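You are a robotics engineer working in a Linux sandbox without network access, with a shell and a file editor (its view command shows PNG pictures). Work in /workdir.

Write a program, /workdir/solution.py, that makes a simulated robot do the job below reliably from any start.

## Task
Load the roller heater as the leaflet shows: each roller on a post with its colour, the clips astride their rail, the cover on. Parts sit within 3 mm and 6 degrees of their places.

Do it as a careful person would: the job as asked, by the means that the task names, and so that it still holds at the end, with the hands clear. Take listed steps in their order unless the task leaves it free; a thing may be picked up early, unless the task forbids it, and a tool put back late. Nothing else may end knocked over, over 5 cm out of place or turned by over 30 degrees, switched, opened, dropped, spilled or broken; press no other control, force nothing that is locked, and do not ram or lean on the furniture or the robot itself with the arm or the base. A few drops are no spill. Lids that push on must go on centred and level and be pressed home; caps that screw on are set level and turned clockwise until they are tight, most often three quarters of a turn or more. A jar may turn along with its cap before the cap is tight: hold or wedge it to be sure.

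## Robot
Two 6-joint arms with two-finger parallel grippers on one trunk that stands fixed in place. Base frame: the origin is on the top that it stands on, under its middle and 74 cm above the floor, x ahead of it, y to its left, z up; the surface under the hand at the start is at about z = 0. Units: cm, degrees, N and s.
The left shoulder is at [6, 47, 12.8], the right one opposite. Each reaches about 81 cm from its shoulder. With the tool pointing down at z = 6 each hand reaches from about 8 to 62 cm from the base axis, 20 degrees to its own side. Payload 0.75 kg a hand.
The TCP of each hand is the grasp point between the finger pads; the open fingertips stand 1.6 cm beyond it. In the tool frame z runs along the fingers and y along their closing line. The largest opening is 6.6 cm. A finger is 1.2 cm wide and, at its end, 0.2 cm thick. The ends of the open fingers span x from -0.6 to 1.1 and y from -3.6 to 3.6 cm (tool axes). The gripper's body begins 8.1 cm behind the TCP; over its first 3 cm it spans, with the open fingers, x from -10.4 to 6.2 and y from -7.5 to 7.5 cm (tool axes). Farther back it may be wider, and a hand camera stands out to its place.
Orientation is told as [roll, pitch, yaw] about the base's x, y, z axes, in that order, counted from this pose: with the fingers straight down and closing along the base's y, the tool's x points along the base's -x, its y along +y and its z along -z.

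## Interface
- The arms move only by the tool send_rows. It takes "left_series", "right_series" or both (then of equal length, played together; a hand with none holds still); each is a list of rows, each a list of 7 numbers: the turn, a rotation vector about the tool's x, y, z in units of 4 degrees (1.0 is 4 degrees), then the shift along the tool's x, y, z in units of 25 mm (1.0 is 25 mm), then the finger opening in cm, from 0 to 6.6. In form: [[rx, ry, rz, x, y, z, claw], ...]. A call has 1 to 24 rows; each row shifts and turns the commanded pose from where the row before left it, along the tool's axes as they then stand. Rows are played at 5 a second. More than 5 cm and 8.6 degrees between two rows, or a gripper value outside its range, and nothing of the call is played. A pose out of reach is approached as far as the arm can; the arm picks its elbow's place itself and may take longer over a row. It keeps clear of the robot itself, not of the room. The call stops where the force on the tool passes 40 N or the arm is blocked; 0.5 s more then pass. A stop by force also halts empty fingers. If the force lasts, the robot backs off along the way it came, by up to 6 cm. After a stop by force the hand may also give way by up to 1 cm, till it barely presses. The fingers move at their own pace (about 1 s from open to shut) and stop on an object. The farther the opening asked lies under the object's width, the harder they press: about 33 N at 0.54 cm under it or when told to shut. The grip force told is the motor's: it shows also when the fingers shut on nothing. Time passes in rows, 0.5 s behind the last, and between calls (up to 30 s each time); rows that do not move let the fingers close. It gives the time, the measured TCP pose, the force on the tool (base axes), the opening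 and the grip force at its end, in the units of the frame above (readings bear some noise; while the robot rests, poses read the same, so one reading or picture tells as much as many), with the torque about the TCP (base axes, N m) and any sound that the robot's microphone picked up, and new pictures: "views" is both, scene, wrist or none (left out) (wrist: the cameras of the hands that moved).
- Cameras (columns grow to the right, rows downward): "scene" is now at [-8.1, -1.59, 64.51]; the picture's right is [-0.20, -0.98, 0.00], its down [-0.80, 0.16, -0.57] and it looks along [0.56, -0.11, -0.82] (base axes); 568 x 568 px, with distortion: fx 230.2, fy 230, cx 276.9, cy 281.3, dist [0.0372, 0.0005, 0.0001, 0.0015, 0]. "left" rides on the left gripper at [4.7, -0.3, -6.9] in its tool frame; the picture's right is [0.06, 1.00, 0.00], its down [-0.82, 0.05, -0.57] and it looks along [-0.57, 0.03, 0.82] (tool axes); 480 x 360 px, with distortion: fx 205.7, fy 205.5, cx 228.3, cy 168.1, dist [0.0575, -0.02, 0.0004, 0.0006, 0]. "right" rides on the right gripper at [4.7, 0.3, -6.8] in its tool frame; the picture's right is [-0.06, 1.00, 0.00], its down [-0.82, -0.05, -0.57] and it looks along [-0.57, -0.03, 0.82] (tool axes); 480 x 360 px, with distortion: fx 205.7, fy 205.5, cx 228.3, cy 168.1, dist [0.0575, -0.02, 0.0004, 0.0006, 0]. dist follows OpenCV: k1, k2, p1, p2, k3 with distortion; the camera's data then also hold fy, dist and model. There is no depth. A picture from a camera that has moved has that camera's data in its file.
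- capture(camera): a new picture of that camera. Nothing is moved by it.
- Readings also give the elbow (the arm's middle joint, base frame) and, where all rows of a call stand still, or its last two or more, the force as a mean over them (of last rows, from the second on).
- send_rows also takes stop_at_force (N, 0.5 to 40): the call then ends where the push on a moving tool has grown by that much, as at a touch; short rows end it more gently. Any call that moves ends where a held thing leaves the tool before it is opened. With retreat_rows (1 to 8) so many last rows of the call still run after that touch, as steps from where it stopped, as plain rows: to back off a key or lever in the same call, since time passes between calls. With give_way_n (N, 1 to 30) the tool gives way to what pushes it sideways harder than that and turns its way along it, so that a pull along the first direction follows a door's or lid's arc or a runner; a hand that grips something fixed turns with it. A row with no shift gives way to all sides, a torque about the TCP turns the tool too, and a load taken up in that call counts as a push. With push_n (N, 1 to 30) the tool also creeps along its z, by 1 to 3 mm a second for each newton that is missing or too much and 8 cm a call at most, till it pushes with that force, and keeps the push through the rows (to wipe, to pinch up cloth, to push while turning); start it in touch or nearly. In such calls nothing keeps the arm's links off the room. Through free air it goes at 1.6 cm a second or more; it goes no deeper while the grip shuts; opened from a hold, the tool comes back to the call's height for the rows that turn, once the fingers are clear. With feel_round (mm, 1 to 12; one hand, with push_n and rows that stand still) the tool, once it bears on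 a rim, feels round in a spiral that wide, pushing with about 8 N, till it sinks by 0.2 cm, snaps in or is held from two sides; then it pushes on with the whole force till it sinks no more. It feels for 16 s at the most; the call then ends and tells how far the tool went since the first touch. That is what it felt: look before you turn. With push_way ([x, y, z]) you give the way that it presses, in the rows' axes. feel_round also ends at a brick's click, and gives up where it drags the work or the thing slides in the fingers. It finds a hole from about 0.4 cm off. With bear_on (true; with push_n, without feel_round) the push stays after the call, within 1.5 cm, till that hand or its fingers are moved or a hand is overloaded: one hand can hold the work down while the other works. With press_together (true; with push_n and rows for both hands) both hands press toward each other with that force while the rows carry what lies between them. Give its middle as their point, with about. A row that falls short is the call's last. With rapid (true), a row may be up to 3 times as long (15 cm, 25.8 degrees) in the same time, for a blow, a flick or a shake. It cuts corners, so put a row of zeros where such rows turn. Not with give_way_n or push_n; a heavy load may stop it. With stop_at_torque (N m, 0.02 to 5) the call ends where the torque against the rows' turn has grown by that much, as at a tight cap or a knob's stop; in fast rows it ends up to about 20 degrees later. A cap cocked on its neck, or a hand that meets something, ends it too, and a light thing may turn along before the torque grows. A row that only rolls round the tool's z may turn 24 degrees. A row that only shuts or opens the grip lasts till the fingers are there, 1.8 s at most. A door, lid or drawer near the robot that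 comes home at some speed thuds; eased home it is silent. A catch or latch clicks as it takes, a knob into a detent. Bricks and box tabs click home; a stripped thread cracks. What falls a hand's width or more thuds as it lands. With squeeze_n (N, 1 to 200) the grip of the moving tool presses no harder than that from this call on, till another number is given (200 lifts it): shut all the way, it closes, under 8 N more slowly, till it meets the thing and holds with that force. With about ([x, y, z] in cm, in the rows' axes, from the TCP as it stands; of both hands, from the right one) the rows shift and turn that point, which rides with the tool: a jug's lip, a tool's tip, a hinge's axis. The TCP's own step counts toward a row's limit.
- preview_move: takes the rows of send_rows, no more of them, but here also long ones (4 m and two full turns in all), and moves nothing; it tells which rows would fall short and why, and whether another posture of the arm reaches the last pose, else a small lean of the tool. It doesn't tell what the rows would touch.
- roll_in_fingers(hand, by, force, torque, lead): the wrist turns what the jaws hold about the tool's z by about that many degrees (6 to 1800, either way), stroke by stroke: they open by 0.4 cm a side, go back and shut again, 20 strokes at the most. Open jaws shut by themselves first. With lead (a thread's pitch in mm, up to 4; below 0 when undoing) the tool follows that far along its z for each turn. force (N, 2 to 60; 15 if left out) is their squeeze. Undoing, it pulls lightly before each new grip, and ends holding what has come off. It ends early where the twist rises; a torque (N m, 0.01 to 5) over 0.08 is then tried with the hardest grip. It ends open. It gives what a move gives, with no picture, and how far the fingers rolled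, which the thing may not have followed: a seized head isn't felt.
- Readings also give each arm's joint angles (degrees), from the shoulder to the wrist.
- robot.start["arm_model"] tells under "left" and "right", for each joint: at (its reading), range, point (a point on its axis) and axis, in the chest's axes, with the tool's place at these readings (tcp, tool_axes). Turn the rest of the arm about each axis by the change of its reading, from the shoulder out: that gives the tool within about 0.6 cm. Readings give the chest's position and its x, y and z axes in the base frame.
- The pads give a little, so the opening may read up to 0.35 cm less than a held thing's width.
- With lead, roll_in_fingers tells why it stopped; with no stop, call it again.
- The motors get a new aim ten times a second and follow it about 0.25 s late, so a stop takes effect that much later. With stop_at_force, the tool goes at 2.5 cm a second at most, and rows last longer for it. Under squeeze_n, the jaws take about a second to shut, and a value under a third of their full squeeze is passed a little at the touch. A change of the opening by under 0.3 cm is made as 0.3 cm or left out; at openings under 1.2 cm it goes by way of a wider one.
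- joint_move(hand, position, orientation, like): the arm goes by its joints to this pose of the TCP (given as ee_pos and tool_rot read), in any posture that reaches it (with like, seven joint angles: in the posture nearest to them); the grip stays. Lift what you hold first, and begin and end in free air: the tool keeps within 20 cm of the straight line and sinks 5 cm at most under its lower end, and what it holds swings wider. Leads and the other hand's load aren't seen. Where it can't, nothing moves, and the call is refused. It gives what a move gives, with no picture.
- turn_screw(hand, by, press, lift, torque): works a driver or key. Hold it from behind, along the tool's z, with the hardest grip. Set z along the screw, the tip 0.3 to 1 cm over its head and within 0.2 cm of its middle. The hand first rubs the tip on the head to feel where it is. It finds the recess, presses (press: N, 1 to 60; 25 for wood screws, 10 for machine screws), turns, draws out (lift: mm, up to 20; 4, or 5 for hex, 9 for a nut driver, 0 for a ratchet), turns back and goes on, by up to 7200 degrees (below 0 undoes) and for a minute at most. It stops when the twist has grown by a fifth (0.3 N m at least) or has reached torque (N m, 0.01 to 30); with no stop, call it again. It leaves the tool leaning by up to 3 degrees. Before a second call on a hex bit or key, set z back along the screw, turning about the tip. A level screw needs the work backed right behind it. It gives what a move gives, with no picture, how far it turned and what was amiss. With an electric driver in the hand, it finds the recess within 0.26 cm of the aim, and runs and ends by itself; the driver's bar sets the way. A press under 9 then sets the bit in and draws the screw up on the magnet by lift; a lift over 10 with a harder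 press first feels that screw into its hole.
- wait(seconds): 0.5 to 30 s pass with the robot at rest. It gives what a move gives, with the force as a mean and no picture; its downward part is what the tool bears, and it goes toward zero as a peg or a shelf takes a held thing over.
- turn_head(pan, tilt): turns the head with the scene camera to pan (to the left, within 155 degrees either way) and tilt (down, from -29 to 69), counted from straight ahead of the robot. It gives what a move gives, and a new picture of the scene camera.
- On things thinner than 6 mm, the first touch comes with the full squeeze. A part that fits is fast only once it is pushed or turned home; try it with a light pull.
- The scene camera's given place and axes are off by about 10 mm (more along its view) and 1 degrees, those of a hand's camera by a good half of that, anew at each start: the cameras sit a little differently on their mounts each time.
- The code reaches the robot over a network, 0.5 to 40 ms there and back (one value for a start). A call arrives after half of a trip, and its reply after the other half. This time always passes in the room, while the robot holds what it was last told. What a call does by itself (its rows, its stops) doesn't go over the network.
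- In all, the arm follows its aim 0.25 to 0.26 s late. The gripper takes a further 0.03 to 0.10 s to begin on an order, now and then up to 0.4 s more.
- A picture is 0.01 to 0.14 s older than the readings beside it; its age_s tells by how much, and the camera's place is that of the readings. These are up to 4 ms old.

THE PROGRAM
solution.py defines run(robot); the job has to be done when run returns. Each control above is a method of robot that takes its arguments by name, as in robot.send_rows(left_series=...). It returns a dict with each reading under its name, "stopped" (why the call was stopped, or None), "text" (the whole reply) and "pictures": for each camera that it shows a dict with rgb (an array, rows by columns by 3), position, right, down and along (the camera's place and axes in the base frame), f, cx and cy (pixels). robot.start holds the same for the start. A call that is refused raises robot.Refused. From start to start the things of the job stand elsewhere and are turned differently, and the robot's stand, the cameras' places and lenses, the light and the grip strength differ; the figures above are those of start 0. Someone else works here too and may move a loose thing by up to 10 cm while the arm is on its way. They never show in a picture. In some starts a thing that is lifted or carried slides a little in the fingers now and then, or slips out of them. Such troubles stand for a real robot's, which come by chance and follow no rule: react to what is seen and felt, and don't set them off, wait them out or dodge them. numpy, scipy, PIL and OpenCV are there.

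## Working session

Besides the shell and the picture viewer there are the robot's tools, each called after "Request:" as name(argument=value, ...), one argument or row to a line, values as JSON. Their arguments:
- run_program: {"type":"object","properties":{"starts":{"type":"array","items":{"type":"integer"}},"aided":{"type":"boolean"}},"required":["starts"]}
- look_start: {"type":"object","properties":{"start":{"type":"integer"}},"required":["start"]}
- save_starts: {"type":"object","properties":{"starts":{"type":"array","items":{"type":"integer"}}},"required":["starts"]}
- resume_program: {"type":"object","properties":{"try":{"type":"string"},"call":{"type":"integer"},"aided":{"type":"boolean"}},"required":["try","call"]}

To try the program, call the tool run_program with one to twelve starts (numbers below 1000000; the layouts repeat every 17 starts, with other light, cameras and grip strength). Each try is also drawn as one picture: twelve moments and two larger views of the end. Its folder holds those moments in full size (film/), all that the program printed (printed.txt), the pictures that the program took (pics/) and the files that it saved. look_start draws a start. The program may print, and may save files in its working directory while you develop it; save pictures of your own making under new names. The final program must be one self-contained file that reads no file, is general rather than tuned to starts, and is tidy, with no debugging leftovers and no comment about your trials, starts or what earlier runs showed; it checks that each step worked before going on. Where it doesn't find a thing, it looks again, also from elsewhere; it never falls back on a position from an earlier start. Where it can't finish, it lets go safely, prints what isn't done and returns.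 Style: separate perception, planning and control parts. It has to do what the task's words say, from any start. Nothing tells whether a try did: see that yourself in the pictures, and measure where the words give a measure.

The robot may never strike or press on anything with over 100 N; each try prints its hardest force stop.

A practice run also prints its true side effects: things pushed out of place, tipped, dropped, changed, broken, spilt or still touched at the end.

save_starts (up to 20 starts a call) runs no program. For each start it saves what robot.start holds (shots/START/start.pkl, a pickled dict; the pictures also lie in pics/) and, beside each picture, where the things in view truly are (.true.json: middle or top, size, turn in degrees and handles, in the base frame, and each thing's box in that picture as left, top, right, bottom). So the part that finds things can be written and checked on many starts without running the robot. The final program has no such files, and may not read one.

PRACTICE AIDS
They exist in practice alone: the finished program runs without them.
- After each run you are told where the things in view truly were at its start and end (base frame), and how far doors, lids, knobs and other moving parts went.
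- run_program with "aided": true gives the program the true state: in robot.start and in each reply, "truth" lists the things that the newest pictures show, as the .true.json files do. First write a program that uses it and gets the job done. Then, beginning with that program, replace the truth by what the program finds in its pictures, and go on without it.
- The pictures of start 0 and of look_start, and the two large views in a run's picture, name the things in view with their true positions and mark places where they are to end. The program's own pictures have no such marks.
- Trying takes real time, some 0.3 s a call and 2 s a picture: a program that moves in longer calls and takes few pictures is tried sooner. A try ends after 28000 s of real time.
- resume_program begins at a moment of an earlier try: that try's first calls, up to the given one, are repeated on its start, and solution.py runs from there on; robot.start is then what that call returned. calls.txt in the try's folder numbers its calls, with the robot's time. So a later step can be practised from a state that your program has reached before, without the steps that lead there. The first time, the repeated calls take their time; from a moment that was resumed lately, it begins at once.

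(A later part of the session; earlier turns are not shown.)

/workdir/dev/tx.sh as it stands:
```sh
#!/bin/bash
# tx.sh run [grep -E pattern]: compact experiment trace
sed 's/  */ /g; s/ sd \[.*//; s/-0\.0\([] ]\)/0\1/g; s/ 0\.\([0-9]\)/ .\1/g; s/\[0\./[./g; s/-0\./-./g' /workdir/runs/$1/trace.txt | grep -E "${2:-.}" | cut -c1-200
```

```bash
cd /workdir && for s in 65 64 56 61; do echo == $s; dev/tx.sh 024_start$s 'PLAN.*clip|PLAN.*cover|AIM|TRUE|SITS|SETB|NONE|STOPPED|END' | cut -c1-170 | awk '!/SITS/ || /SITS 1[0-4]/'; done
```

```text
== 65
 417 STOPPED stopped in row 1 (left hand): the force on the tool passed its limit at 40 N (the readings are from after the stop); the commanded pose is now the measured o
 417 SETBACK the left arm stopped short: stopped in row 1 (left hand): the force on the tool passed its limit at 40 N (the readings are from after the stop); the commande
 422 PLAN ('right', 'clip', '[22.9 -22.8 2.4]', 'grasp', 2, 'pitch 16', 'slot', 13, '[10.4 4.5 5.0]', 'tilt 0', 'cost 4.8')
 438 PLAN ('right', 'clip', 'held', 'grasp', 0, 'pitch 16', 'slot', 13, '[10.4 4.5 5.0]', 'tilt 0', 'cost 4.5')
 440 AIM foot in seat [.02 .46 8.92] sidestep [.00 .00 .00]
 440 TRUE heater [32.8, -2.8, 4.8] -2.0 clip [43.3, 1.7, 15.8] 179.0 rel [-.06 .36 10.80]
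 445 AIM foot in seat [.06 .01 2.92] sidestep [.00 .00 .00]
 445 TRUE heater [32.8, -2.8, 4.8] -2.0 clip [43.4, 1.4, 9.9] 178.0 rel [.05 .07 4.90]
 476 SITS 13 [.1 .6 .5][-.02 .10 .07]
 476 TRUE heater [32.8, -2.8, 4.8] -2.0 clip [43.4, 1.4, 6.9] 178.0 rel [.05 .07 1.90]
 476 PLAN ('right', 'clip', '[23.7 -39.6 2.4]', 'grasp', 2, 'pitch 16', 'slot', 12, '[10.4 1.5 5.0]', 'tilt 0', 'cost 2.1')
 490 PLAN ('right', 'clip', 'held', 'grasp', 0, 'pitch 16', 'slot', 12, '[10.4 1.5 5.0]', 'tilt 0', 'cost 1.7')
 492 AIM foot in seat [.25 .65 9.01] sidestep [.00 .00 .00]
 492 TRUE heater [32.8, -2.8, 4.8] -2.0 clip [43.5, -1.1, 16.0] 178.0 rel [.23 .57 11.00]
 497 AIM foot in seat [-.13 -.03 3.59] sidestep [.00 .00 .00]
 497 TRUE heater [32.8, -2.8, 4.8] -2.0 clip [43.2, -1.7, 10.5] 178.0 rel [-.04 -.04 5.50]
 530 SITS 12 [1.2 1.0 -.4][-.04 -.17 .23]
 530 TRUE heater [32.9, -2.8, 4.8] -2.0 clip [43.3, -1.7, 6.9] 178.0 rel [-.04 -.04 1.90]
 530 PLAN ('right', 'clip', '[26.3 -35.2 2.4]', 'grasp', 1, 'pitch 8', 'slot', 11, '[10.4 -1.5 5.0]', 'tilt 0', 'cost 3.3')
 544 PLAN ('right', 'clip', 'held', 'grasp', 0, 'pitch 8', 'slot', 11, '[10.4 -1.5 5.0]', 'tilt 0', 'cost 3.2')
 546 AIM foot in seat [.16 .05 8.87] sidestep [.00 .00 .00]
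 546 TRUE heater [32.9, -2.8, 4.8] -2.0 clip [43.4, -4.5, 15.8] -2.0 rel [.15 .17 10.80]
 552 AIM foot in seat [-.17 -.06 3.29] sidestep [.00 .00 .00]
 552 TRUE heater [32.9, -2.8, 4.8] -2.0 clip [43.1, -4.6, 10.2] -2.0 rel [-.14 .06 5.20]
 582 SITS 11 [-.5 .6 -.2][-.02 -.07 .40]
 582 TRUE heater [32.9, -2.8, 4.8] -2.0 clip [43.2, -4.5, 7.0] -2.0 rel [-.05 .16 2.00]
 582 PLAN ('right', 'clip', '[32.1 -21.5 2.4]', 'grasp', 24, 'pitch 25', 'slot', None, '[12.0 -8.0 .0]', 'tilt 0', 'cost 11.5')
 597 PLAN ('right', 'clip', 'held', 'grasp', 0, 'pitch 25', 'slot', None, '[12.0 -8.0 .0]', 'tilt 0', 'cost 9.5')
 610 PLAN ('right', 'clip', '[11.9 -7.9 1.8]', 'grasp', 1, 'pitch 8', 'slot', 10, '[10.4 -4.5 5.0]', 'tilt 0', 'cost 2.9')
 624 PLAN ('right', 'clip', 'held', 'grasp', 0, 'pitch 8', 'slot', 10, '[10.4 -4.5 5.0]', 'tilt 0', 'cost 2.5')
 626 AIM foot in seat [.26 .36 8.67] sidestep [.00 .00 .00]
 626 TRUE heater [32.9, -2.8, 4.8] -2.0 clip [43.4, -7.2, 15.6] -2.0 rel [.25 .47 10.60]
 632 AIM foot in seat [-.10 -.05 2.43] sidestep [.00 .00 .00]
 632 TRUE heater [32.9, -2.8, 4.8] -2.0 clip [43.1, -7.5, 9.3] -2.0 rel [-.04 .16 4.30]
 657 SITS 10 [-.1 .5 .3][-.01 -.15 .40]
 657 TRUE heater [32.9, -2.7, 4.8] -1.0 clip [43.2, -7.5, 7.0] -1.0 rel [-.02 -.12 2.00]
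 657 PLAN ('right', 'cover', '[42.7 -32.1 9.6]', 'grasp', 2, 'pitch 16', 'slot', 14, '[.0 .0 4.3]', 'tilt 0', 'cost 1.4')
 670 PLAN ('right', 'cover', 'held', 'grasp', 0, 'pitch 16', 'slot', 14, '[.0 .0 4.3]', 'tilt 0', 'cost 1.0')
 686 SITS 14 [-.1 .0 -.1][.01 .07 -.15]
 688 END t 750.3 cpu 22
== 64
 174 STOPPED stopped in row 6 (left hand): the held thing left the tool; the commanded pose is now the measured one
 174 SETBACK the left arm stopped short: stopped in row 6 (left hand): the held thing left the tool; the commanded pose is now the measured one
 500 PLAN ('right', 'clip', '[25.6 -26.6 2.4]', 'grasp', 3, 'pitch 24', 'slot', 10, '[10.4 -4.5 5.0]', 'tilt 0', 'cost 5.9')
 515 PLAN ('right', 'clip', 'held', 'grasp', 0, 'pitch 24', 'slot', 10, '[10.4 -4.5 5.0]', 'tilt 0', 'cost 5.2')
 517 AIM foot in seat [.00 .38 8.63] sidestep [.00 .00 .00]
 517 TRUE heater [32.7, .8, 4.8] 148.0 clip [26.5, 10.4, 15.7] -33.0 rel [.05 .36 10.70]
 522 AIM foot in seat [.31 .00 2.99] sidestep [.00 .00 .00]
 522 TRUE heater [32.7, .8, 4.8] 148.0 clip [26.6, 10.0, 10.0] -33.0 rel [.35 .07 5.00]
 524 AIM foot in seat [-.38 -.02 5.18] sidestep [.00 .00 .00]
 524 TRUE heater [32.7, .8, 4.8] 148.0 clip [26.0, 10.3, 12.2] -32.0 rel [-.32 .01 7.20]
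 528 AIM foot in seat [.16 -.03 2.93] sidestep [.00 .00 .00]
 528 TRUE heater [32.7, .8, 4.8] 148.0 clip [26.4, 10.0, 9.9] -33.0 rel [.18 -.04 4.90]
 568 SITS 10 [-1.0 .4 .3][-.02 -.12 .59]
 568 TRUE heater [32.6, .7, 4.8] 148.0 clip [26.1, 10.0, 7.5] -32.0 rel [-.04 -.06 2.50]
 585 PLAN ('right', 'clip', 'held', 'grasp', 0, 'pitch 24', 'slot', 10, '[10.4 -4.5 5.0]', 'tilt 0', 'cost 5.2')
 587 AIM foot in seat [.10 .22 8.89] sidestep [.00 -.13 .00]
 587 TRUE heater [32.5, .7, 4.8] 148.0 clip [26.2, 10.1, 15.8] -32.0 rel [.08 .13 10.80]
 592 AIM foot in seat [-.01 .01 3.15] sidestep [.00 -.13 .00]
 592 TRUE heater [32.5, .7, 4.8] 148.0 clip [26.0, 10.0, 10.1] -32.0 rel [-.04 -.06 5.10]
 620 STOPPED stopped in row 1 (right hand): the force on the tool passed its limit at 40 N (the readings are from after the stop); the commanded pose is now the measured 
 620 SETBACK the right arm stopped short: stopped in row 1 (right hand): the force on the tool passed its limit at 40 N (the readings are from after the stop); the comman
 625 SITS 10 [-3.4 .2 .6][-.01 -.10 .54]
 625 TRUE heater [32.5, .7, 4.8] 148.0 clip [25.9, 9.9, 7.5] -32.0 rel [-.07 -.20 2.50]
 642 PLAN ('right', 'clip', 'held', 'grasp', 0, 'pitch 24', 'slot', 10, '[10.4 -4.5 5.0]', 'tilt 0', 'cost 7.7')
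 644 AIM foot in seat [-.11 .62 8.57] sidestep [.00 .13 .00]
 644 TRUE heater [32.4, .6, 4.8] 149.0 clip [26.1, 10.3, 15.5] -31.0 rel [.00 .57 10.50]
 649 AIM foot in seat [.04 -.03 3.15] sidestep [.00 .13 .00]
 649 TRUE heater [32.4, .6, 4.8] 149.0 clip [25.8, 9.7, 10.1] -31.0 rel [.06 -.10 5.10]
 679 STOPPED stopped in row 1 (right hand): the force on the tool passed its limit at 40 N (the readings are from after the stop); the commanded pose is now the measured 
 679 SETBACK the right arm stopped short: stopped in row 1 (right hand): the force on the tool passed its limit at 40 N (the readings are from after the stop); the comman
 684 SITS 10 [-1.1 .2 .2][-.01 -.24 .76]
 684 TRUE heater [32.4, .6, 4.8] 149.0 clip [25.8, 9.7, 7.7] -32.0 rel [.06 -.10 2.70]
 699 STOPPED stopped in row 5 (right hand): the force on the tool passed its limit at 40 N (the readings are from after the stop); the commanded pose is now the measured 
 699 SETBACK the right arm stopped short: stopped in row 5 (right hand): the force on the tool passed its limit at 40 N (the readings are from after the stop); the comman
 704 SITS 10 [.4 .3 1.2][-.04 -.08 -.03]
 704 TRUE heater [31.9, .8, 4.8] 150.0 clip [25.2, 9.9, 6.9] -30.0 rel [.05 .03 1.90]
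 704 PLAN ('right', 'clip', '[23.4 -43.0 2.4]', 'grasp', 2, 'pitch 16', 'slot', 11, '[10.4 -1.5 5.0]', 'tilt 0', 'cost 3.1')
 714 find clip NONE
 714 SETBACK a clip is not where it was
 716 PLAN ('right', 'clip', '[23.4 -42.8 2.4]', 'grasp', 2, 'pitch 16', 'slot', 11, '[10.4 -1.5 5.0]', 'tilt 0', 'cost 2.5')
 730 PLAN ('right', 'clip', 'held', 'grasp', 0, 'pitch 16', 'slot', 11, '[10.4 -1.5 5.0]', 'tilt 0', 'cost 2.2')
 732 AIM foot in seat [.58 .41 8.98] sidestep [.00 .00 .00]
 732 TRUE heater [31.9, .8, 4.8] 150.0 clip [24.4, 7.5, 15.9] -32.0 rel [.55 .55 10.90]
 737 AIM foot in seat [.09 .05 3.29] sidestep [.00 .00 .00]
 737 TRUE heater [31.9, .8, 4.8] 150.0 clip [23.8, 7.4, 10.2] -31.0 rel [.09 .17 5.20]
 770 SITS 11 [-1.2 -1.2 -.2][.02 -.16 .11]
 770 TRUE heater [31.9, .8, 4.8] 150.0 clip [23.6, 7.3, 6.9] -30.0 rel [-.04 -.02 1.90]
 770 PLAN ('right', 'clip', '[26.4 -34.1 2.4]', 'grasp', 1, 'pitch 8', 'slot', 12, '[10.4 1.5 5.0]', 'tilt 0', 'cost 1.4')
 784 PLAN ('right', 'clip', 'held', 'grasp', 0, 'pitch 8', 'slot', 12, '[10.4 1.5 5.0]', 'tilt 0', 'cost 1.2')
 786 AIM foot in seat [-.04 .10 8.95] sidestep [.00 .00 .00]
 786 TRUE heater [31.9, .8, 4.8] 150.0 clip [22.2, 4.7, 15.8] -30.0 rel [.05 .03 10.80]
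 791 AIM foot in seat [.04 .10 3.28] sidestep [.00 .00 .00]
 791 TRUE heater [31.9, .8, 4.8] 150.0 clip [22.2, 4.8, 10.2] -30.0 rel [-.00 .11 5.20]
 820 SITS 12 [-.7 -2.9 1.4][.05 -.10 -.13]
 820 TRUE heater [31.9, .9, 4.8] 150.0 clip [22.1, 4.8, 6.9] -30.0 rel [-.04 -.02 1.90]
 820 PLAN ('right', 'clip', '[33.2 -21.8 2.4]', 'grasp', 23, 'pitch 15', 'slot', None, '[16.0 -12.0 .0]', 'tilt 0', 'cost 8.9')
 835 PLAN ('right', 'clip', 'held', 'grasp', 0, 'pitch 15', 'slot', None, '[16.0 -12.0 .0]', 'tilt 0', 'cost 7.4')
 848 PLAN ('right', 'clip', '[16.1 -12.0 1.9]', 'grasp', 1, 'pitch 8', 'slot', 13, '[10.4 4.5 5.0]', 'tilt 0', 'cost 1.1')
 862 PLAN ('right', 'clip', 'held', 'grasp', 0, 'pitch 8', 'slot', 13, '[10.4 4.5 5.0]', 'tilt 0', 'cost .8')
 864 AIM foot in seat [.16 .17 9.00] sidestep [.00 .00 .00]
 864 TRUE heater [31.9, .9, 4.8] 150.0 clip [20.9, 2.3, 15.8] -30.0 rel [.17 .21 10.80]
 869 AIM foot in seat [.02 .07 3.08] sidestep [.00 .00 .00]
 869 TRUE heater [31.9, .9, 4.8] 150.0 clip [20.7, 2.3, 10.0] -30.0 rel [.00 .11 5.00]
 896 SITS 13 [-.1 .6 .4][-.03 .01 -.01]
 896 TRUE heater [31.9, .9, 4.8] 150.0 clip [20.7, 2.2, 6.9] -31.0 rel [.05 .03 1.90]
 896 PLAN ('right', 'cover', '[43.5 -33.3 9.6]', 'grasp', 2, 'pitch 16', 'slot', 14, '[.0 .0 4.3]', 'tilt 0', 'cost 4.7')
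 908 PLAN ('right', 'cover', 'held', 'grasp', 0, 'pitch 16', 'slot', 14, '[.0 .0 4.3]', 'tilt 0', 'cost 4.3')
 924 SITS 14 [-.1 .3 .1][.01 -.03 -.08]
 926 END t 1112.6 cpu 44
== 56
 30 find heater NONE
 426 PLAN ('right', 'clip', '[23.4 -22.0 2.4]', 'grasp', 2, 'pitch 16', 'slot', 10, '[10.4 -4.5 5.0]', 'tilt 0', 'cost 4.1')
 441 PLAN ('right', 'clip', 'held', 'grasp', 0, 'pitch 16', 'slot', 10, '[10.4 -4.5 5.0]', 'tilt 0', 'cost 3.9')
 443 AIM foot in seat [.04 .34 8.88] sidestep [.00 .00 .00]
 443 TRUE heater [30.4, -.3, 4.8] 142.0 clip [25.2, 9.8, 15.9] 143.0 rel [.08 .26 10.90]
 449 AIM foot in seat [-.03 .04 3.47] sidestep [.00 .00 .00]
 449 TRUE heater [30.4, -.3, 4.8] 142.0 clip [25.0, 9.6, 10.5] 142.0 rel [.05 -.02 5.50]
 481 SITS 10 [-.7 .0 -.4][-.00 .00 -.06]
 481 TRUE heater [30.4, -.3, 4.8] 142.0 clip [25.0, 9.6, 6.9] 142.0 rel [.05 -.02 1.90]
 481 PLAN ('right', 'clip', '[25.9 -41.2 2.4]', 'grasp', 1, 'pitch 8', 'slot', 11, '[10.4 -1.5 5.0]', 'tilt 0', 'cost 2.4')
 495 PLAN ('right', 'clip', 'held', 'grasp', 0, 'pitch 8', 'slot', 11, '[10.4 -1.5 5.0]', 'tilt 0', 'cost 2.3')
 497 AIM foot in seat [-.22 .10 8.89] sidestep [.00 .00 .00]
 497 TRUE heater [30.4, -.3, 4.8] 142.0 clip [23.1, 7.5, 15.8] -37.0 rel [-.15 .15 10.80]
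 503 AIM foot in seat [.11 .06 3.48] sidestep [.00 .00 .00]
 503 TRUE heater [30.4, -.3, 4.8] 142.0 clip [23.3, 7.3, 10.4] -38.0 rel [.13 .12 5.40]
 535 SITS 11 [-1.2 .2 .2][-.01 .06 .15]
 535 TRUE heater [30.4, -.3, 4.8] 142.0 clip [23.2, 7.3, 6.9] -38.0 rel [.05 .06 1.90]
 535 PLAN ('right', 'clip', '[26.1 -35.2 2.4]', 'grasp', 0, 'pitch 0', 'slot', 12, '[10.4 1.5 5.0]', 'tilt 0', 'cost .9')
 549 PLAN ('right', 'clip', 'held', 'grasp', 0, 'pitch 0', 'slot', 12, '[10.4 1.5 5.0]', 'tilt 0', 'cost .9')
 551 AIM foot in seat [-.22 .10 9.13] sidestep [.00 .00 .00]
 551 TRUE heater [30.4, -.3, 4.8] 142.0 clip [21.3, 5.1, 15.9] -38.0 rel [-.10 .15 10.90]
 557 AIM foot in seat [.10 .03 3.47] sidestep [.00 .00 .00]
 557 TRUE heater [30.4, -.3, 4.8] 142.0 clip [21.5, 4.9, 10.4] -37.0 rel [.19 .12 5.40]
 581 SITS 12 [.2 -.1 .3][-.02 .09 .03]
 581 TRUE heater [30.4, -.3, 4.8] 142.0 clip [21.3, 4.9, 6.9] -38.0 rel [.03 -.00 1.90]
 581 PLAN ('right', 'clip', '[31.8 -28.4 2.4]', 'grasp', 2, 'pitch 16', 'slot', 13, '[10.4 4.5 5.0]', 'tilt 0', 'cost 3.5')
 595 PLAN ('right', 'clip', 'held', 'grasp', 0, 'pitch 16', 'slot', 13, '[10.4 4.5 5.0]', 'tilt 0', 'cost 1.4')
 597 AIM foot in seat [-.22 .20 8.92] sidestep [.00 .00 .00]
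 597 TRUE heater [30.4, -.3, 4.8] 142.0 clip [19.4, 2.8, 15.8] 143.0 rel [-.18 .17 10.80]
 602 AIM foot in seat [.10 -.06 3.33] sidestep [.00 .00 .00]
 602 TRUE heater [30.4, -.3, 4.8] 142.0 clip [19.5, 2.4, 10.3] 142.0 rel [.15 -.08 5.30]
 629 SITS 13 [-.3 -.5 .1][-.01 -.09 .32]
 629 TRUE heater [30.4, -.3, 4.8] 142.0 clip [19.5, 2.5, 6.9] 142.0 rel [.09 -.00 1.90]
 629 PLAN ('right', 'cover', '[42.6 -32.3 9.6]', 'grasp', 2, 'pitch 16', 'slot', 14, '[.0 .0 4.3]', 'tilt 0', 'cost 2.2')
 642 PLAN ('right', 'cover', 'held', 'grasp', 0, 'pitch 16', 'slot', 14, '[.0 .0 4.3]', 'tilt 0', 'cost 1.8')
 658 SITS 14 [-.6 .4 -.2][-.08 -.15 -.11]
 660 END t 722.8 cpu 20
== 61
 407 PLAN ('right', 'clip', '[27.3 -35.0 2.4]', 'grasp', 2, 'pitch 16', 'slot', 12, '[10.4 1.5 5.0]', 'tilt 0', 'cost 2.9')
 422 PLAN ('right', 'clip', 'held', 'grasp', 0, 'pitch 16', 'slot', 12, '[10.4 1.5 5.0]', 'tilt 0', 'cost 2.5')
 424 AIM foot in seat [.32 .16 9.33] sidestep [.00 .00 .00]
 424 TRUE heater [30.2, 1.6, 4.8] -8.0 clip [41.0, 1.7, 16.3] -8.0 rel [.28 .10 11.30]
 430 AIM foot in seat [-.05 .08 3.63] sidestep [.00 .00 .00]
 430 TRUE heater [30.2, 1.6, 4.8] -8.0 clip [40.7, 1.7, 10.6] -8.0 rel [-.02 .06 5.60]
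 462 SITS 12 [4.8 .4 .3][-.01 .21 .75]
 462 TRUE heater [30.2, 1.6, 4.8] -8.0 clip [40.7, 1.8, 7.6] -8.0 rel [-.03 .16 2.60]
 480 PLAN ('right', 'clip', 'held', 'grasp', 0, 'pitch 16', 'slot', 12, '[10.4 1.5 5.0]', 'tilt 0', 'cost 2.5')
 482 AIM foot in seat [.00 .64 9.16] sidestep [.00 .13 .00]
 482 TRUE heater [30.3, 1.4, 4.8] -9.0 clip [40.8, 1.8, 16.1] -8.0 rel [-.09 .54 11.10]
 486 AIM foot in seat [-.15 .10 3.55] sidestep [.00 .13 .00]
 486 TRUE heater [30.3, 1.4, 4.8] -9.0 clip [40.7, 1.5, 10.4] -9.0 rel [-.14 .23 5.40]
 515 STOPPED stopped in row 1 (right hand): the force on the tool passed its limit at 40 N (the readings are from after the stop); the commanded pose is now the measured 
 515 SETBACK the right arm stopped short: stopped in row 1 (right hand): the force on the tool passed its limit at 40 N (the readings are from after the stop); the comman
 520 SITS 12 [5.2 -.2 .3][-.02 .48 .94]
 520 TRUE heater [30.3, 1.3, 4.8] -9.0 clip [40.9, 1.6, 7.6] -9.0 rel [.02 .45 2.60]
 540 PLAN ('right', 'clip', 'held', 'grasp', 0, 'pitch 16', 'slot', 12, '[10.4 1.5 5.0]', 'tilt 0', 'cost 4.8')
 542 fit heater NONE
 542 AIM foot in seat [-.06 .62 8.95] sidestep [.00 -.13 .00]
 542 TRUE heater [30.3, .7, 4.8] -12.0 clip [40.8, .6, 15.9] -10.0 rel [-.11 .59 10.90]
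 547 AIM foot in seat [-.09 -.06 3.50] sidestep [.00 -.13 .00]
 547 TRUE heater [30.3, .7, 4.8] -12.0 clip [40.6, -.1, 10.4] -12.0 rel [-.16 -.14 5.40]
 586 SITS 12 [.5 .4 .6][-.01 -.11 .04]
 586 TRUE heater [30.3, .7, 4.8] -12.0 clip [40.7, .0, 6.9] -12.0 rel [-.08 -.02 1.90]
 586 PLAN ('right', 'clip', '[32.7 -22.7 2.4]', 'grasp', 1, 'pitch 8', 'slot', 11, '[10.4 -1.5 5.0]', 'tilt 0', 'cost 3.7')
 600 PLAN ('right', 'clip', 'held', 'grasp', 0, 'pitch 8', 'slot', 11, '[10.4 -1.5 5.0]', 'tilt 0', 'cost 3.0')
 602 AIM foot in seat [.33 .14 9.10] sidestep [.00 .00 .00]
 602 TRUE heater [30.3, .7, 4.8] -12.0 clip [40.5, -2.8, 16.0] 168.0 rel [.30 .20 11.00]
 607 AIM foot in seat [-.14 -.09 3.72] sidestep [.00 .00 .00]
 607 TRUE heater [30.3, .7, 4.8] -12.0 clip [40.0, -2.9, 10.5] 168.0 rel [-.16 -.00 5.50]
 635 SITS 11 [.1 -.3 -.6][-.03 -.04 .91]
 635 TRUE heater [30.2, .6, 4.8] -12.0 clip [40.1, -2.9, 7.6] 167.0 rel [.01 .13 2.60]
 651 PLAN ('right', 'clip', 'held', 'grasp', 0, 'pitch 8', 'slot', 11, '[10.4 -1.5 5.0]', 'tilt 0', 'cost 3.0')
 653 AIM foot in seat [-.02 .56 8.60] sidestep [.00 .13 .00]
 653 TRUE heater [30.3, .2, 4.8] -14.0 clip [40.2, -2.9, 15.5] 168.0 rel [-.04 .89 10.50]
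 659 AIM foot in seat [-.02 -.01 3.55] sidestep [.00 .13 .00]
 659 TRUE heater [30.3, .2, 4.8] -14.0 clip [40.0, -3.4, 10.2] 166.0 rel [-.12 .35 5.20]
 691 SITS 11 [-2.0 -.2 -.1][.01 .10 1.06]
 691 TRUE heater [30.3, .2, 4.8] -14.0 clip [40.1, -3.5, 7.7] 166.0 rel [.00 .28 2.70]
 705 PLAN ('right', 'clip', 'held', 'grasp', 0, 'pitch 8', 'slot', 11, '[10.4 -1.5 5.0]', 'tilt 0', 'cost 2.9')
 707 AIM foot in seat [.03 .67 8.90] sidestep [.00 -.13 .00]
 707 TRUE heater [30.4, .1, 4.8] -14.0 clip [40.2, -3.3, 15.9] 166.0 rel [-.07 .57 10.90]
 713 AIM foot in seat [.10 -.18 3.11] sidestep [.00 -.13 .00]
 713 TRUE heater [30.4, .1, 4.8] -14.0 clip [40.1, -4.1, 9.9] 166.0 rel [.03 -.23 4.90]
 738 STOPPED stopped in row 1 (right hand): the force on the tool passed its limit at 40 N (the readings are from after the stop); the commanded pose is now the measured 
 738 SETBACK the right arm stopped short: stopped in row 1 (right hand): the force on the tool passed its limit at 40 N (the readings are from after the stop); the comman
 743 SITS 11 [.9 -.2 .9][.02 -.04 .49]
 743 TRUE heater [30.4, .1, 4.8] -14.0 clip [40.1, -3.9, 7.1] 166.0 rel [-.02 -.03 2.10]
 759 PLAN ('right', 'clip', 'held', 'grasp', 0, 'pitch 8', 'slot', 11, '[10.4 -1.5 5.0]', 'tilt 0', 'cost 5.4')
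 761 AIM foot in seat [.05 .31 8.61] sidestep [.00 .25 .00]
 761 TRUE heater [30.3, -.3, 4.8] -16.0 clip [40.1, -3.9, 15.5] 166.0 rel [.01 .74 10.50]
 766 AIM foot in seat [.00 .12 3.31] sidestep [.00 .25 .00]
 766 TRUE heater [30.3, -.3, 4.8] -16.0 clip [40.0, -4.2, 10.2] 164.0 rel [-.00 .42 5.20]
 797 SITS 11 [-2.8 .4 .2][.01 -.10 .41]
 797 TRUE heater [30.3, -.3, 4.8] -16.0 clip [39.9, -4.5, 7.0] 164.0 rel [-.01 .11 2.00]
 797 PLAN ('right', 'clip', '[41.5 -13.6 2.4]', 'grasp', 1, 'pitch 8', 'slot', 10, '[10.4 -4.5 5.0]', 'tilt 0', 'cost 3.6')
 810 SETBACK the fingers missed the clip
 821 PLAN ('right', 'clip', '[41.9 -13.5 2.0]', 'grasp', 1, 'pitch 8', 'slot', 10, '[10.4 -4.5 5.0]', 'tilt 0', 'cost 4.3')
 835 PLAN ('right', 'clip', 'held', 'grasp', 0, 'pitch 8', 'slot', 10, '[10.4 -4.5 5.0]', 'tilt 0', 'cost 2.6')
 837 AIM foot in seat [.11 .43 8.82] sidestep [.00 .00 .00]
 837 TRUE heater [30.3, -.3, 4.8] -16.0 clip [39.3, -7.2, 15.8] 164.0 rel [.15 .35 10.80]
 842 AIM foot in seat [-.18 -.05 3.77] sidestep [.00 .00 .00]
 842 TRUE heater [30.3, -.3, 4.8] -16.0 clip [38.9, -7.4, 10.5] 163.0 rel [-.18 .05 5.50]
 865 STOPPED stopped in row 1 (right hand): the force on the tool passed its limit at 40 N (the readings are from after the stop); the commanded pose is now the measured 
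 865 SETBACK the right arm stopped short: stopped in row 1 (right hand): the force on the tool passed its limit at 40 N (the readings are from after the stop); the comman
 870 SITS 10 [4.3 0 -1.3][-.03 .13 .87]
 870 TRUE heater [30.3, -.3, 4.8] -16.0 clip [39.0, -7.5, 7.6] 162.0 rel [-.05 -.02 2.60]
 894 SETBACK the clip does not come off its rail
 900 SITS 10 [1.3 -.1 .0][-.01 -.20 1.29]
 900 TRUE heater [30.3, -.3, 4.8] -15.0 clip [39.1, -7.6, 8.0] 164.0 rel [-.01 -.27 3.00]
 912 PLAN ('right', 'clip', 'held', 'grasp', 0, 'pitch 8', 'slot', 10, '[10.4 -4.5 5.0]', 'tilt 0', 'cost 4.9')
 915 AIM foot in seat [-.11 .32 8.60] sidestep [.00 .13 .00]
 915 TRUE heater [30.3, -.3, 4.8] -15.0 clip [39.2, -7.6, 15.6] -17.0 rel [-.09 .25 10.60]
 920 AIM foot in seat [.01 -.08 3.55] sidestep [.00 .13 .00]
 920 TRUE heater [30.3, -.3, 4.8] -15.0 clip [39.2, -7.2, 10.5] -16.0 rel [.02 -.14 5.50]
 945 STOPPED stopped in row 1 (right hand): the force on the tool passed its limit at 40 N (the readings are from after the stop); the commanded pose is now the measured 
 945 SETBACK the right arm stopped short: stopped in row 1 (right hand): the force on the tool passed its limit at 40 N (the readings are from after the stop); the comman
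 950 SITS 10 [-.4 .9 .7][-.03 -.23 .81]
 950 TRUE heater [30.3, -.3, 4.8] -15.0 clip [39.1, -7.2, 7.7] -16.0 rel [.11 -.11 2.70]
 961 STOPPED stopped in row 21 (right hand): the force on the tool passed its limit at 40 N (the readings are from after the stop); the commanded pose is now the measured
 961 SETBACK the right arm stopped short: stopped in row 21 (right hand): the force on the tool passed its limit at 40 N (the readings are from after the stop); the comma
 966 SITS 10 [-1.2 -.2 -1.1][-.03 -.02 1.09]
 966 TRUE heater [30.4, -.2, 4.8] -15.0 clip [39.3, -7.3, 7.8] -16.0 rel [-.03 .05 2.80]
 981 PLAN ('right', 'clip', 'held', 'grasp', 0, 'pitch 8', 'slot', 10, '[10.4 -4.5 5.0]', 'tilt 0', 'cost 5.1')
 984 AIM foot in seat [-.02 .62 8.73] sidestep [.00 -.25 .00]
 984 TRUE heater [30.3, -.4, 4.8] -16.0 clip [39.1, -7.3, 15.7] 164.0 rel [-.04 .29 10.70]
 989 AIM foot in seat [-.08 -.14 3.50] sidestep [.00 -.25 .00]
 989 TRUE heater [30.3, -.4, 4.8] -16.0 clip [38.9, -7.9, 10.2] 163.0 rel [-.07 -.34 5.20]
1016 SITS 10 [-1.1 -.5 -1.0][-.01 -.21 .85]
1016 TRUE heater [30.3, -.4, 4.8] -16.0 clip [38.9, -7.7, 7.6] 162.0 rel [-.12 -.15 2.60]
1016 PLAN ('right', 'clip', '[18.8 -43.0 2.4]', 'grasp', 20, 'pitch 15', 'slot', None, '[12.0 2.0 .0]', 'tilt 0', 'cost 10.9')
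1031 PLAN ('right', 'clip', 'held', 'grasp', 0, 'pitch 15', 'slot', None, '[12.0 2.0 .0]', 'tilt 0', 'cost 9.7')
1046 PLAN ('left', 'clip', '[12.0 2.2 1.7]', 'grasp', 2, 'pitch 16', 'slot', 13, '[10.4 4.5 5.0]', 'tilt 0', 'cost 2.7')
1062 PLAN ('left', 'clip', 'held', 'grasp', 0, 'pitch 16', 'slot', 13, '[10.4 4.5 5.0]', 'tilt 0', 'cost 2.4')
1064 AIM foot in seat [-.25 -.19 8.67] sidestep [.00 .00 .00]
1064 TRUE heater [30.3, -.4, 4.8] -16.0 clip [41.7, 1.2, 15.6] 164.0 rel [-.12 -.18 10.60]
1068 AIM foot in seat [.03 -.04 3.45] sidestep [.00 .00 .00]
1068 TRUE heater [30.3, -.4, 4.8] -16.0 clip [41.5, 1.0, 10.4] 162.0 rel [.02 .07 5.40]
1099 SITS 13 [-.7 .4 .3][-.01 .02 .10]
1099 TRUE heater [30.3, -.5, 4.8] -16.0 clip [41.5, .8, 6.9] 164.0 rel [-.01 .16 1.90]
1099 PLAN ('right', 'cover', '[43.6 -31.9 9.6]', 'grasp', 3, 'pitch 24', 'slot', 14, '[.0 .0 4.3]', 'tilt 0', 'cost 2.5')
1113 PLAN ('right', 'cover', 'held', 'grasp', 0, 'pitch 24', 'slot', 14, '[.0 .0 4.3]', 'tilt 0', 'cost 1.7')
1129 SITS 14 [.0 .1 .1][.04 .02 -.10]
1131 END t 1476.9 cpu 39
```

```bash
cd /workdir && cat src/30_things.py
```

```text
# ---- The things of the job --------------------------------------------------
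# Each has its origin in the middle of its foot. The heater's x points to the clip rail,
# a clip's x runs across its rail, and the cover's x runs along its handle.

RIM_TOP, DECK_TOP, RAIL_TOP, POST_TOP = 4.3, 5.0, 7.2, 9.6
RAIL_X, ROLLER_HEIGHT, COVER_TOP = 10.4, 6.2, 8.2
POST_RADIUS = {PURPLE: 1.0, PINK: 0.72, GREEN: 0.47}


def roller_shape(colour, radius):
    shape, low, high, top = Shape(), 0.53, ROLLER_HEIGHT - 0.55, ROLLER_HEIGHT
    shape.cylinder(0, 0, 0, low, 0.97 * radius, WHITE)
    shape.cylinder(0, 0, low, high, 0.98 * radius, colour)
    shape.cylinder(0, 0, high, top, radius, WHITE)
    shape.cylinder(0, 0, top, top + 0.01, 0.484 * radius, colour)
    shape.circle(top * Z, 0.484 * radius, 32, 0 * Z, colour)
    shape.circle(top * Z, radius, 28, Z, WHITE, beyond=[NOTHING])
    shape.circle(high * Z, radius, 40, 0 * Z, WHITE, beyond=[colour])
    shape.circle(low * Z, 0.98 * radius, 40, 0 * Z, colour)
    shape.flanks(0, 0, low + 0.2, high - 0.3, 0.98 * radius, 16, colour)
    return shape.finish()


def clip_shape():
    shape = Shape()

    def slab(a, b, half_thick, half_long, y=0.0):
        a, b = np.array([a[0], y, a[1]]), np.array([b[0], y, b[1]])
        along = unit(b - a)
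        shape.box((a + b) / 2, (np.linalg.norm(b - a) / 2 + 0.12, half_long, half_thick), YELLOW, spacing=0.24,
                  R=np.c_[along, Y, np.cross(along, Y)])

    slab((-0.49, 2.53), (0.49, 2.53), 0.16, 1.2)
    for s in (-1, 1):
        slab((s * 0.49, 2.53), (s * 1.06, 1.71), 0.16, 1.2)
        slab((s * 1.06, 1.71), (s * 1.06, 0.89), 0.16, 1.2)
        slab((s * 0.45, 2.63), (s * 0.8, 3.72), 0.125, 0.79)
        for y in np.linspace(-0.99, 0.99, 4):
            slab((s * 1.06, 0.89), (s * 0.57, 0.19), 0.16, 0.21, y)
    return shape.finish()


def cover_shape():
    shape = Shape()
    shape.box((0, 0, COVER_TOP + 1.0), (3.52, 0.78, 1.0), MAROON, spacing=0.21, rounding=0.21)
    half, wall, top = np.array([13.22, 7.2, 0]), 0.14, 8.07 * Z
    for out in (X, Y, -X, -Y):
        along = np.cross(Z, out)
        middle, reach = out * half, along * (half - 0.5)
        shape.box(middle + (top - wall * out) / 2, np.abs(along * half + (top + wall * out) / 2), CLEAR)
        for offset, faces in ((top, (out, Z)), (0, (out, -Z)), (-wall * out, (-out, -Z))):
            shape.line(middle + offset - reach, middle + offset + reach, int(np.abs(reach).sum() / 0.25), *faces, CLEAR)
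    return shape.finish()


Grasp = namedtuple("Grasp", "tool pinch width makeshift")
ALL_ROUND = range(-175, 180, 10)


def grasps(width, depth, height, yaw=0, pitches=(0, 8, 16, 24)):
    """Tool poses in a part's frame that pinch it at that height, that far from the TCP along the fingers.

    Grasps from all round are makeshift: they serve only to put the part down somewhere else.
    """
    pinch, tools = np.array([0.28, 0, depth]), [tool_pose((0, 0, 0), yaw, pitch) for pitch in pitches]
    return [Grasp(shifted(tool, height * Z - apply(tool, pinch)), pinch, width, pitches is ALL_ROUND) for tool in tools]


class Kind:
    """A sort of part.

    blocks      its bulk, as (half x, half y, radius, top) of rounded prisms
    entry       the height over its seat at which it meets its post, rail or deck
    rests       the ways that it can lie on the table, other than upright
    resistance  the force that it may take to get past the entry
    lean        the tilt on its seat beyond which it is set right
    easy        the hand's tilt at its seat that costs 1 in a plan
    shows_at    about the height of its coloured middle, however it has fallen
    turns       the turns about its axis that leave it as it is
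    """

    def __init__(self, name, stuff, shape, blocks, grasps, entry, rests=(), resistance=7, lean=3.5, easy=35):
        self.name, self.stuff, self.shape, self.blocks = name, stuff, shape, np.array(blocks, float)
        self.grasps, self.entry, self.resistance, self.lean, self.easy = grasps, entry, resistance, lean, easy
        self.round, self.shows_at = not self.blocks[:, :2].any(), 1.3 if rests else shape.middle[2]
        self.turns = np.array([upright(0, 0, 0, angle) for angle in range(0, 360, 10 if self.round else 180)])
        lying = [pose(R, -R @ shape.middle) for R in rests]
        self.rests = [shifted(T, -self.span(T)[0] * Z) for T in lying]

    def corners(self, place):
        """Points that mark out the part's bulk."""
        ring = np.array([turn(2, angle)[:, 0] for angle in range(0, 360, 30)])
        bulk = [np.sign(ring.round(3)) * [half_x, half_y, 0] + radius * ring + z * Z
                for (half_x, half_y, radius, top), low in zip(self.blocks, (0, self.blocks[0, 3])) for z in (low, top)]
        return apply(place, np.concatenate(bulk))

    def span(self, place):
        """The heights of the part's lowest and highest points."""
        heights = self.corners(place)[:, 2]
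        return heights.min(), heights.max()


def roller_kind(name, colour, radius):
    width, height = 2 * radius - 0.17, ROLLER_HEIGHT - 2.1
    return Kind(name, colour, roller_shape(colour, radius), [(0, 0, radius, ROLLER_HEIGHT)],
                grasps(width, 1.7, height) + grasps(width, 1.15, height, 0, ALL_ROUND), POST_TOP - DECK_TOP,
                rests=[turn(1, 90)])


ROLLERS = LARGE, MEDIUM, SMALL = (roller_kind("large purple roller", PURPLE, 1.85),
                                  roller_kind("medium pink roller", PINK, 1.415),
                                  roller_kind("small green roller", GREEN, 1.125))
CLIP = Kind("clip", YELLOW, clip_shape(), [(1.22, 1.2, 0, 2.4), (0.95, 0.8, 0, 3.85)],
            grasps(1.65, 0.42, 3.8, 90) + grasps(2.3, 1.2, 2.25, 0, ALL_ROUND) + grasps(2.3, 1.4, 1.45, 90, ALL_ROUND),
            RAIL_TOP - DECK_TOP, rests=[turn(0, 90), turn(1, 98)], resistance=26, easy=18)
COVER = Kind("cover", MAROON, cover_shape(), [(13.3, 7.3, 0, COVER_TOP), (3.5, 0.8, 0, COVER_TOP + 2)],
             grasps(1.45, 1.1, COVER_TOP + 1.1), DECK_TOP - RIM_TOP, lean=1.2)
KINDS = (*ROLLERS, CLIP, COVER)  # in the leaflet's order

# What goes where, in the heater's frame.
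SLOTS = ([(LARGE, upright(-10.2 + 5.0 * k, 3.5, DECK_TOP)) for k in range(4)]
         + [(MEDIUM, upright(-10.6 + 3.8 * k, -3.8, DECK_TOP)) for k in range(3)]
         + [(SMALL, upright(0.5 + 3.1 * k, -3.8, DECK_TOP)) for k in range(3)]
         + [(CLIP, upright(RAIL_X, -4.5 + 3.0 * k, DECK_TOP)) for k in range(4)]
         + [(COVER, upright(0, 0, RIM_TOP))])


@functools.lru_cache(maxsize=4)
def heater_shape(loaded=frozenset()):
    shape = Shape()
    shape.box((0, 0, RIM_TOP / 2), (13.5, 7.5, RIM_TOP / 2), WHITE)
    shape.box((0, 0, (RIM_TOP + DECK_TOP) / 2), (12.9, 6.9, (DECK_TOP - RIM_TOP) / 2), DARK, spacing=0.45,
              rounding=0.26, beyond=[NOTHING, WHITE])
    shape.box((RAIL_X, 0, (DECK_TOP + RAIL_TOP) / 2), (0.26, 6.1, (RAIL_TOP - DECK_TOP) / 2 - 0.02), WHITE,
              spacing=0.45, rounding=0.05, beyond=[DARK])
    for k in range(-2, 3):
        shape.box((RAIL_X, 3.02 * k, DECK_TOP + 0.4), (0.79, 0.145, 0.4), WHITE, spacing=0.2, rounding=0.05,
                  beyond=[DARK])
    for slot, (kind, seat) in enumerate(SLOTS):
        x, y, z = seat[:3, 3]
        if kind.round and slot in loaded:
            for _, _, low, high, radius, stuff in kind.shape.cylinders.T:
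                shape.cylinder(x, y, z + low, z + high, radius + 0.1 * (low < ROLLER_HEIGHT), stuff)
            shape.circle((x, y, z + ROLLER_HEIGHT), -radius, 12, 0 * Z, WHITE, slack=0.2)  # the rim's inner edge
        elif kind.round:
            ring, post = kind.blocks[0, 2] + 0.16, POST_RADIUS[kind.stuff]
            shape.cylinder(x, y, z, z + 0.02, ring, kind.stuff)
            shape.cylinder(x, y, z, POST_TOP, post + 0.03, METAL)
            shape.circle(seat[:3, 3] + 0.02 * Z, ring, 28, 0 * Z, kind.stuff, beyond=[DARK])
            shape.flanks(x, y, z + 2.5, POST_TOP - 0.7, post, 4, METAL, beyond=[DARK])
        elif kind is CLIP and slot in loaded:
            for half_x, half_y, _, top in kind.blocks:
                shape.box((x, y, z + top / 2), (half_x + 0.1, half_y + 0.1, top / 2), YELLOW)
    return shape.finish()


# ---- The hand ---------------------------------------------------------------

TIP_NEAR, TIP_FAR = np.array([0.81, 0.03, 1.78]), np.array([-0.18, 0.0, 1.69])
OUTER_EDGE, INNER_EDGE = np.array([0.188, 0.483, -1.0]), np.array([-0.369, 0.103, -1.0])


def on_finger(points, side, opening):
    return (np.asarray(points) + opening / 2 * Y) * [1, side, 1]


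def finger_shape(opening):
    """The edges of both fingers that the hand's camera sees."""
    shape = Shape()
    for side in (-1, 1):
        near, far, outer, inner = on_finger([TIP_NEAR, TIP_FAR, TIP_NEAR + 3 * OUTER_EDGE,
                                             TIP_FAR + 3.7 * INNER_EDGE], side, opening)
        shape.line(near, outer, 20, X + Z, X + Z, DARK)
        shape.line(near, far, 7, -side * Y, -side * Y, DARK)
        shape.line(far, inner, 24, -side * Y - X, -side * Y - X, DARK)
    return shape.finish()


def finger_outline(side, opening):
    """A polygon round all that one finger may hide from the hand's camera."""
    knee, root = TIP_NEAR + 3.9 * OUTER_EDGE, TIP_FAR + 10.5 * INNER_EDGE
    return on_finger([root, TIP_FAR, TIP_NEAR, knee, knee + [0.3, 14, 0], root + 14 * Y], side, opening)


# Points a little outside the hand's body, for clearance checks: the fingers' rail, the camera, a bracket, the wrist.
HAND_BODY = np.array([*itertools.product((-2.6, 2.6), np.linspace(-7.8, 7.8, 7), [-6.7]),
                      *((x, y, z) for x, z in ((4.0, -7.0), (5.6, -6.3), (6.8, -7.6)) for y in (-1.2, 1.2)),
                      *((x, y, z) for x, z in ((-6, -10), (-10.9, -8.7), (-12.5, -11.2)) for y in (-2.6, 0, 2.6)),
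                      *itertools.product((-4, 4), (-3.5, 3.5), (-12, -17, -22))])


@functools.lru_cache(maxsize=None)
def hand_points(opening):
    """Points on the fingers and round the hand's body."""
    points = list(HAND_BODY)
    for back, side in itertools.product((0, 0.6, 1.2, 1.8, 2.4, 3, 3.6, 4.4, 5.2, 6, 7.5), (-1, 1)):
        xs = np.linspace(max(TIP_FAR[0] - 0.4 * back, -2.6), min(TIP_NEAR[0] + 0.05 * back * (back + 1), 2.7), 3)
        ys = (back * INNER_EDGE[1], min(0.12 + 0.44 * back, 2.7))
        points += [on_finger((x, y, 1.75 - back), side, opening) for x in xs for y in ys]
    return np.array(points)
```

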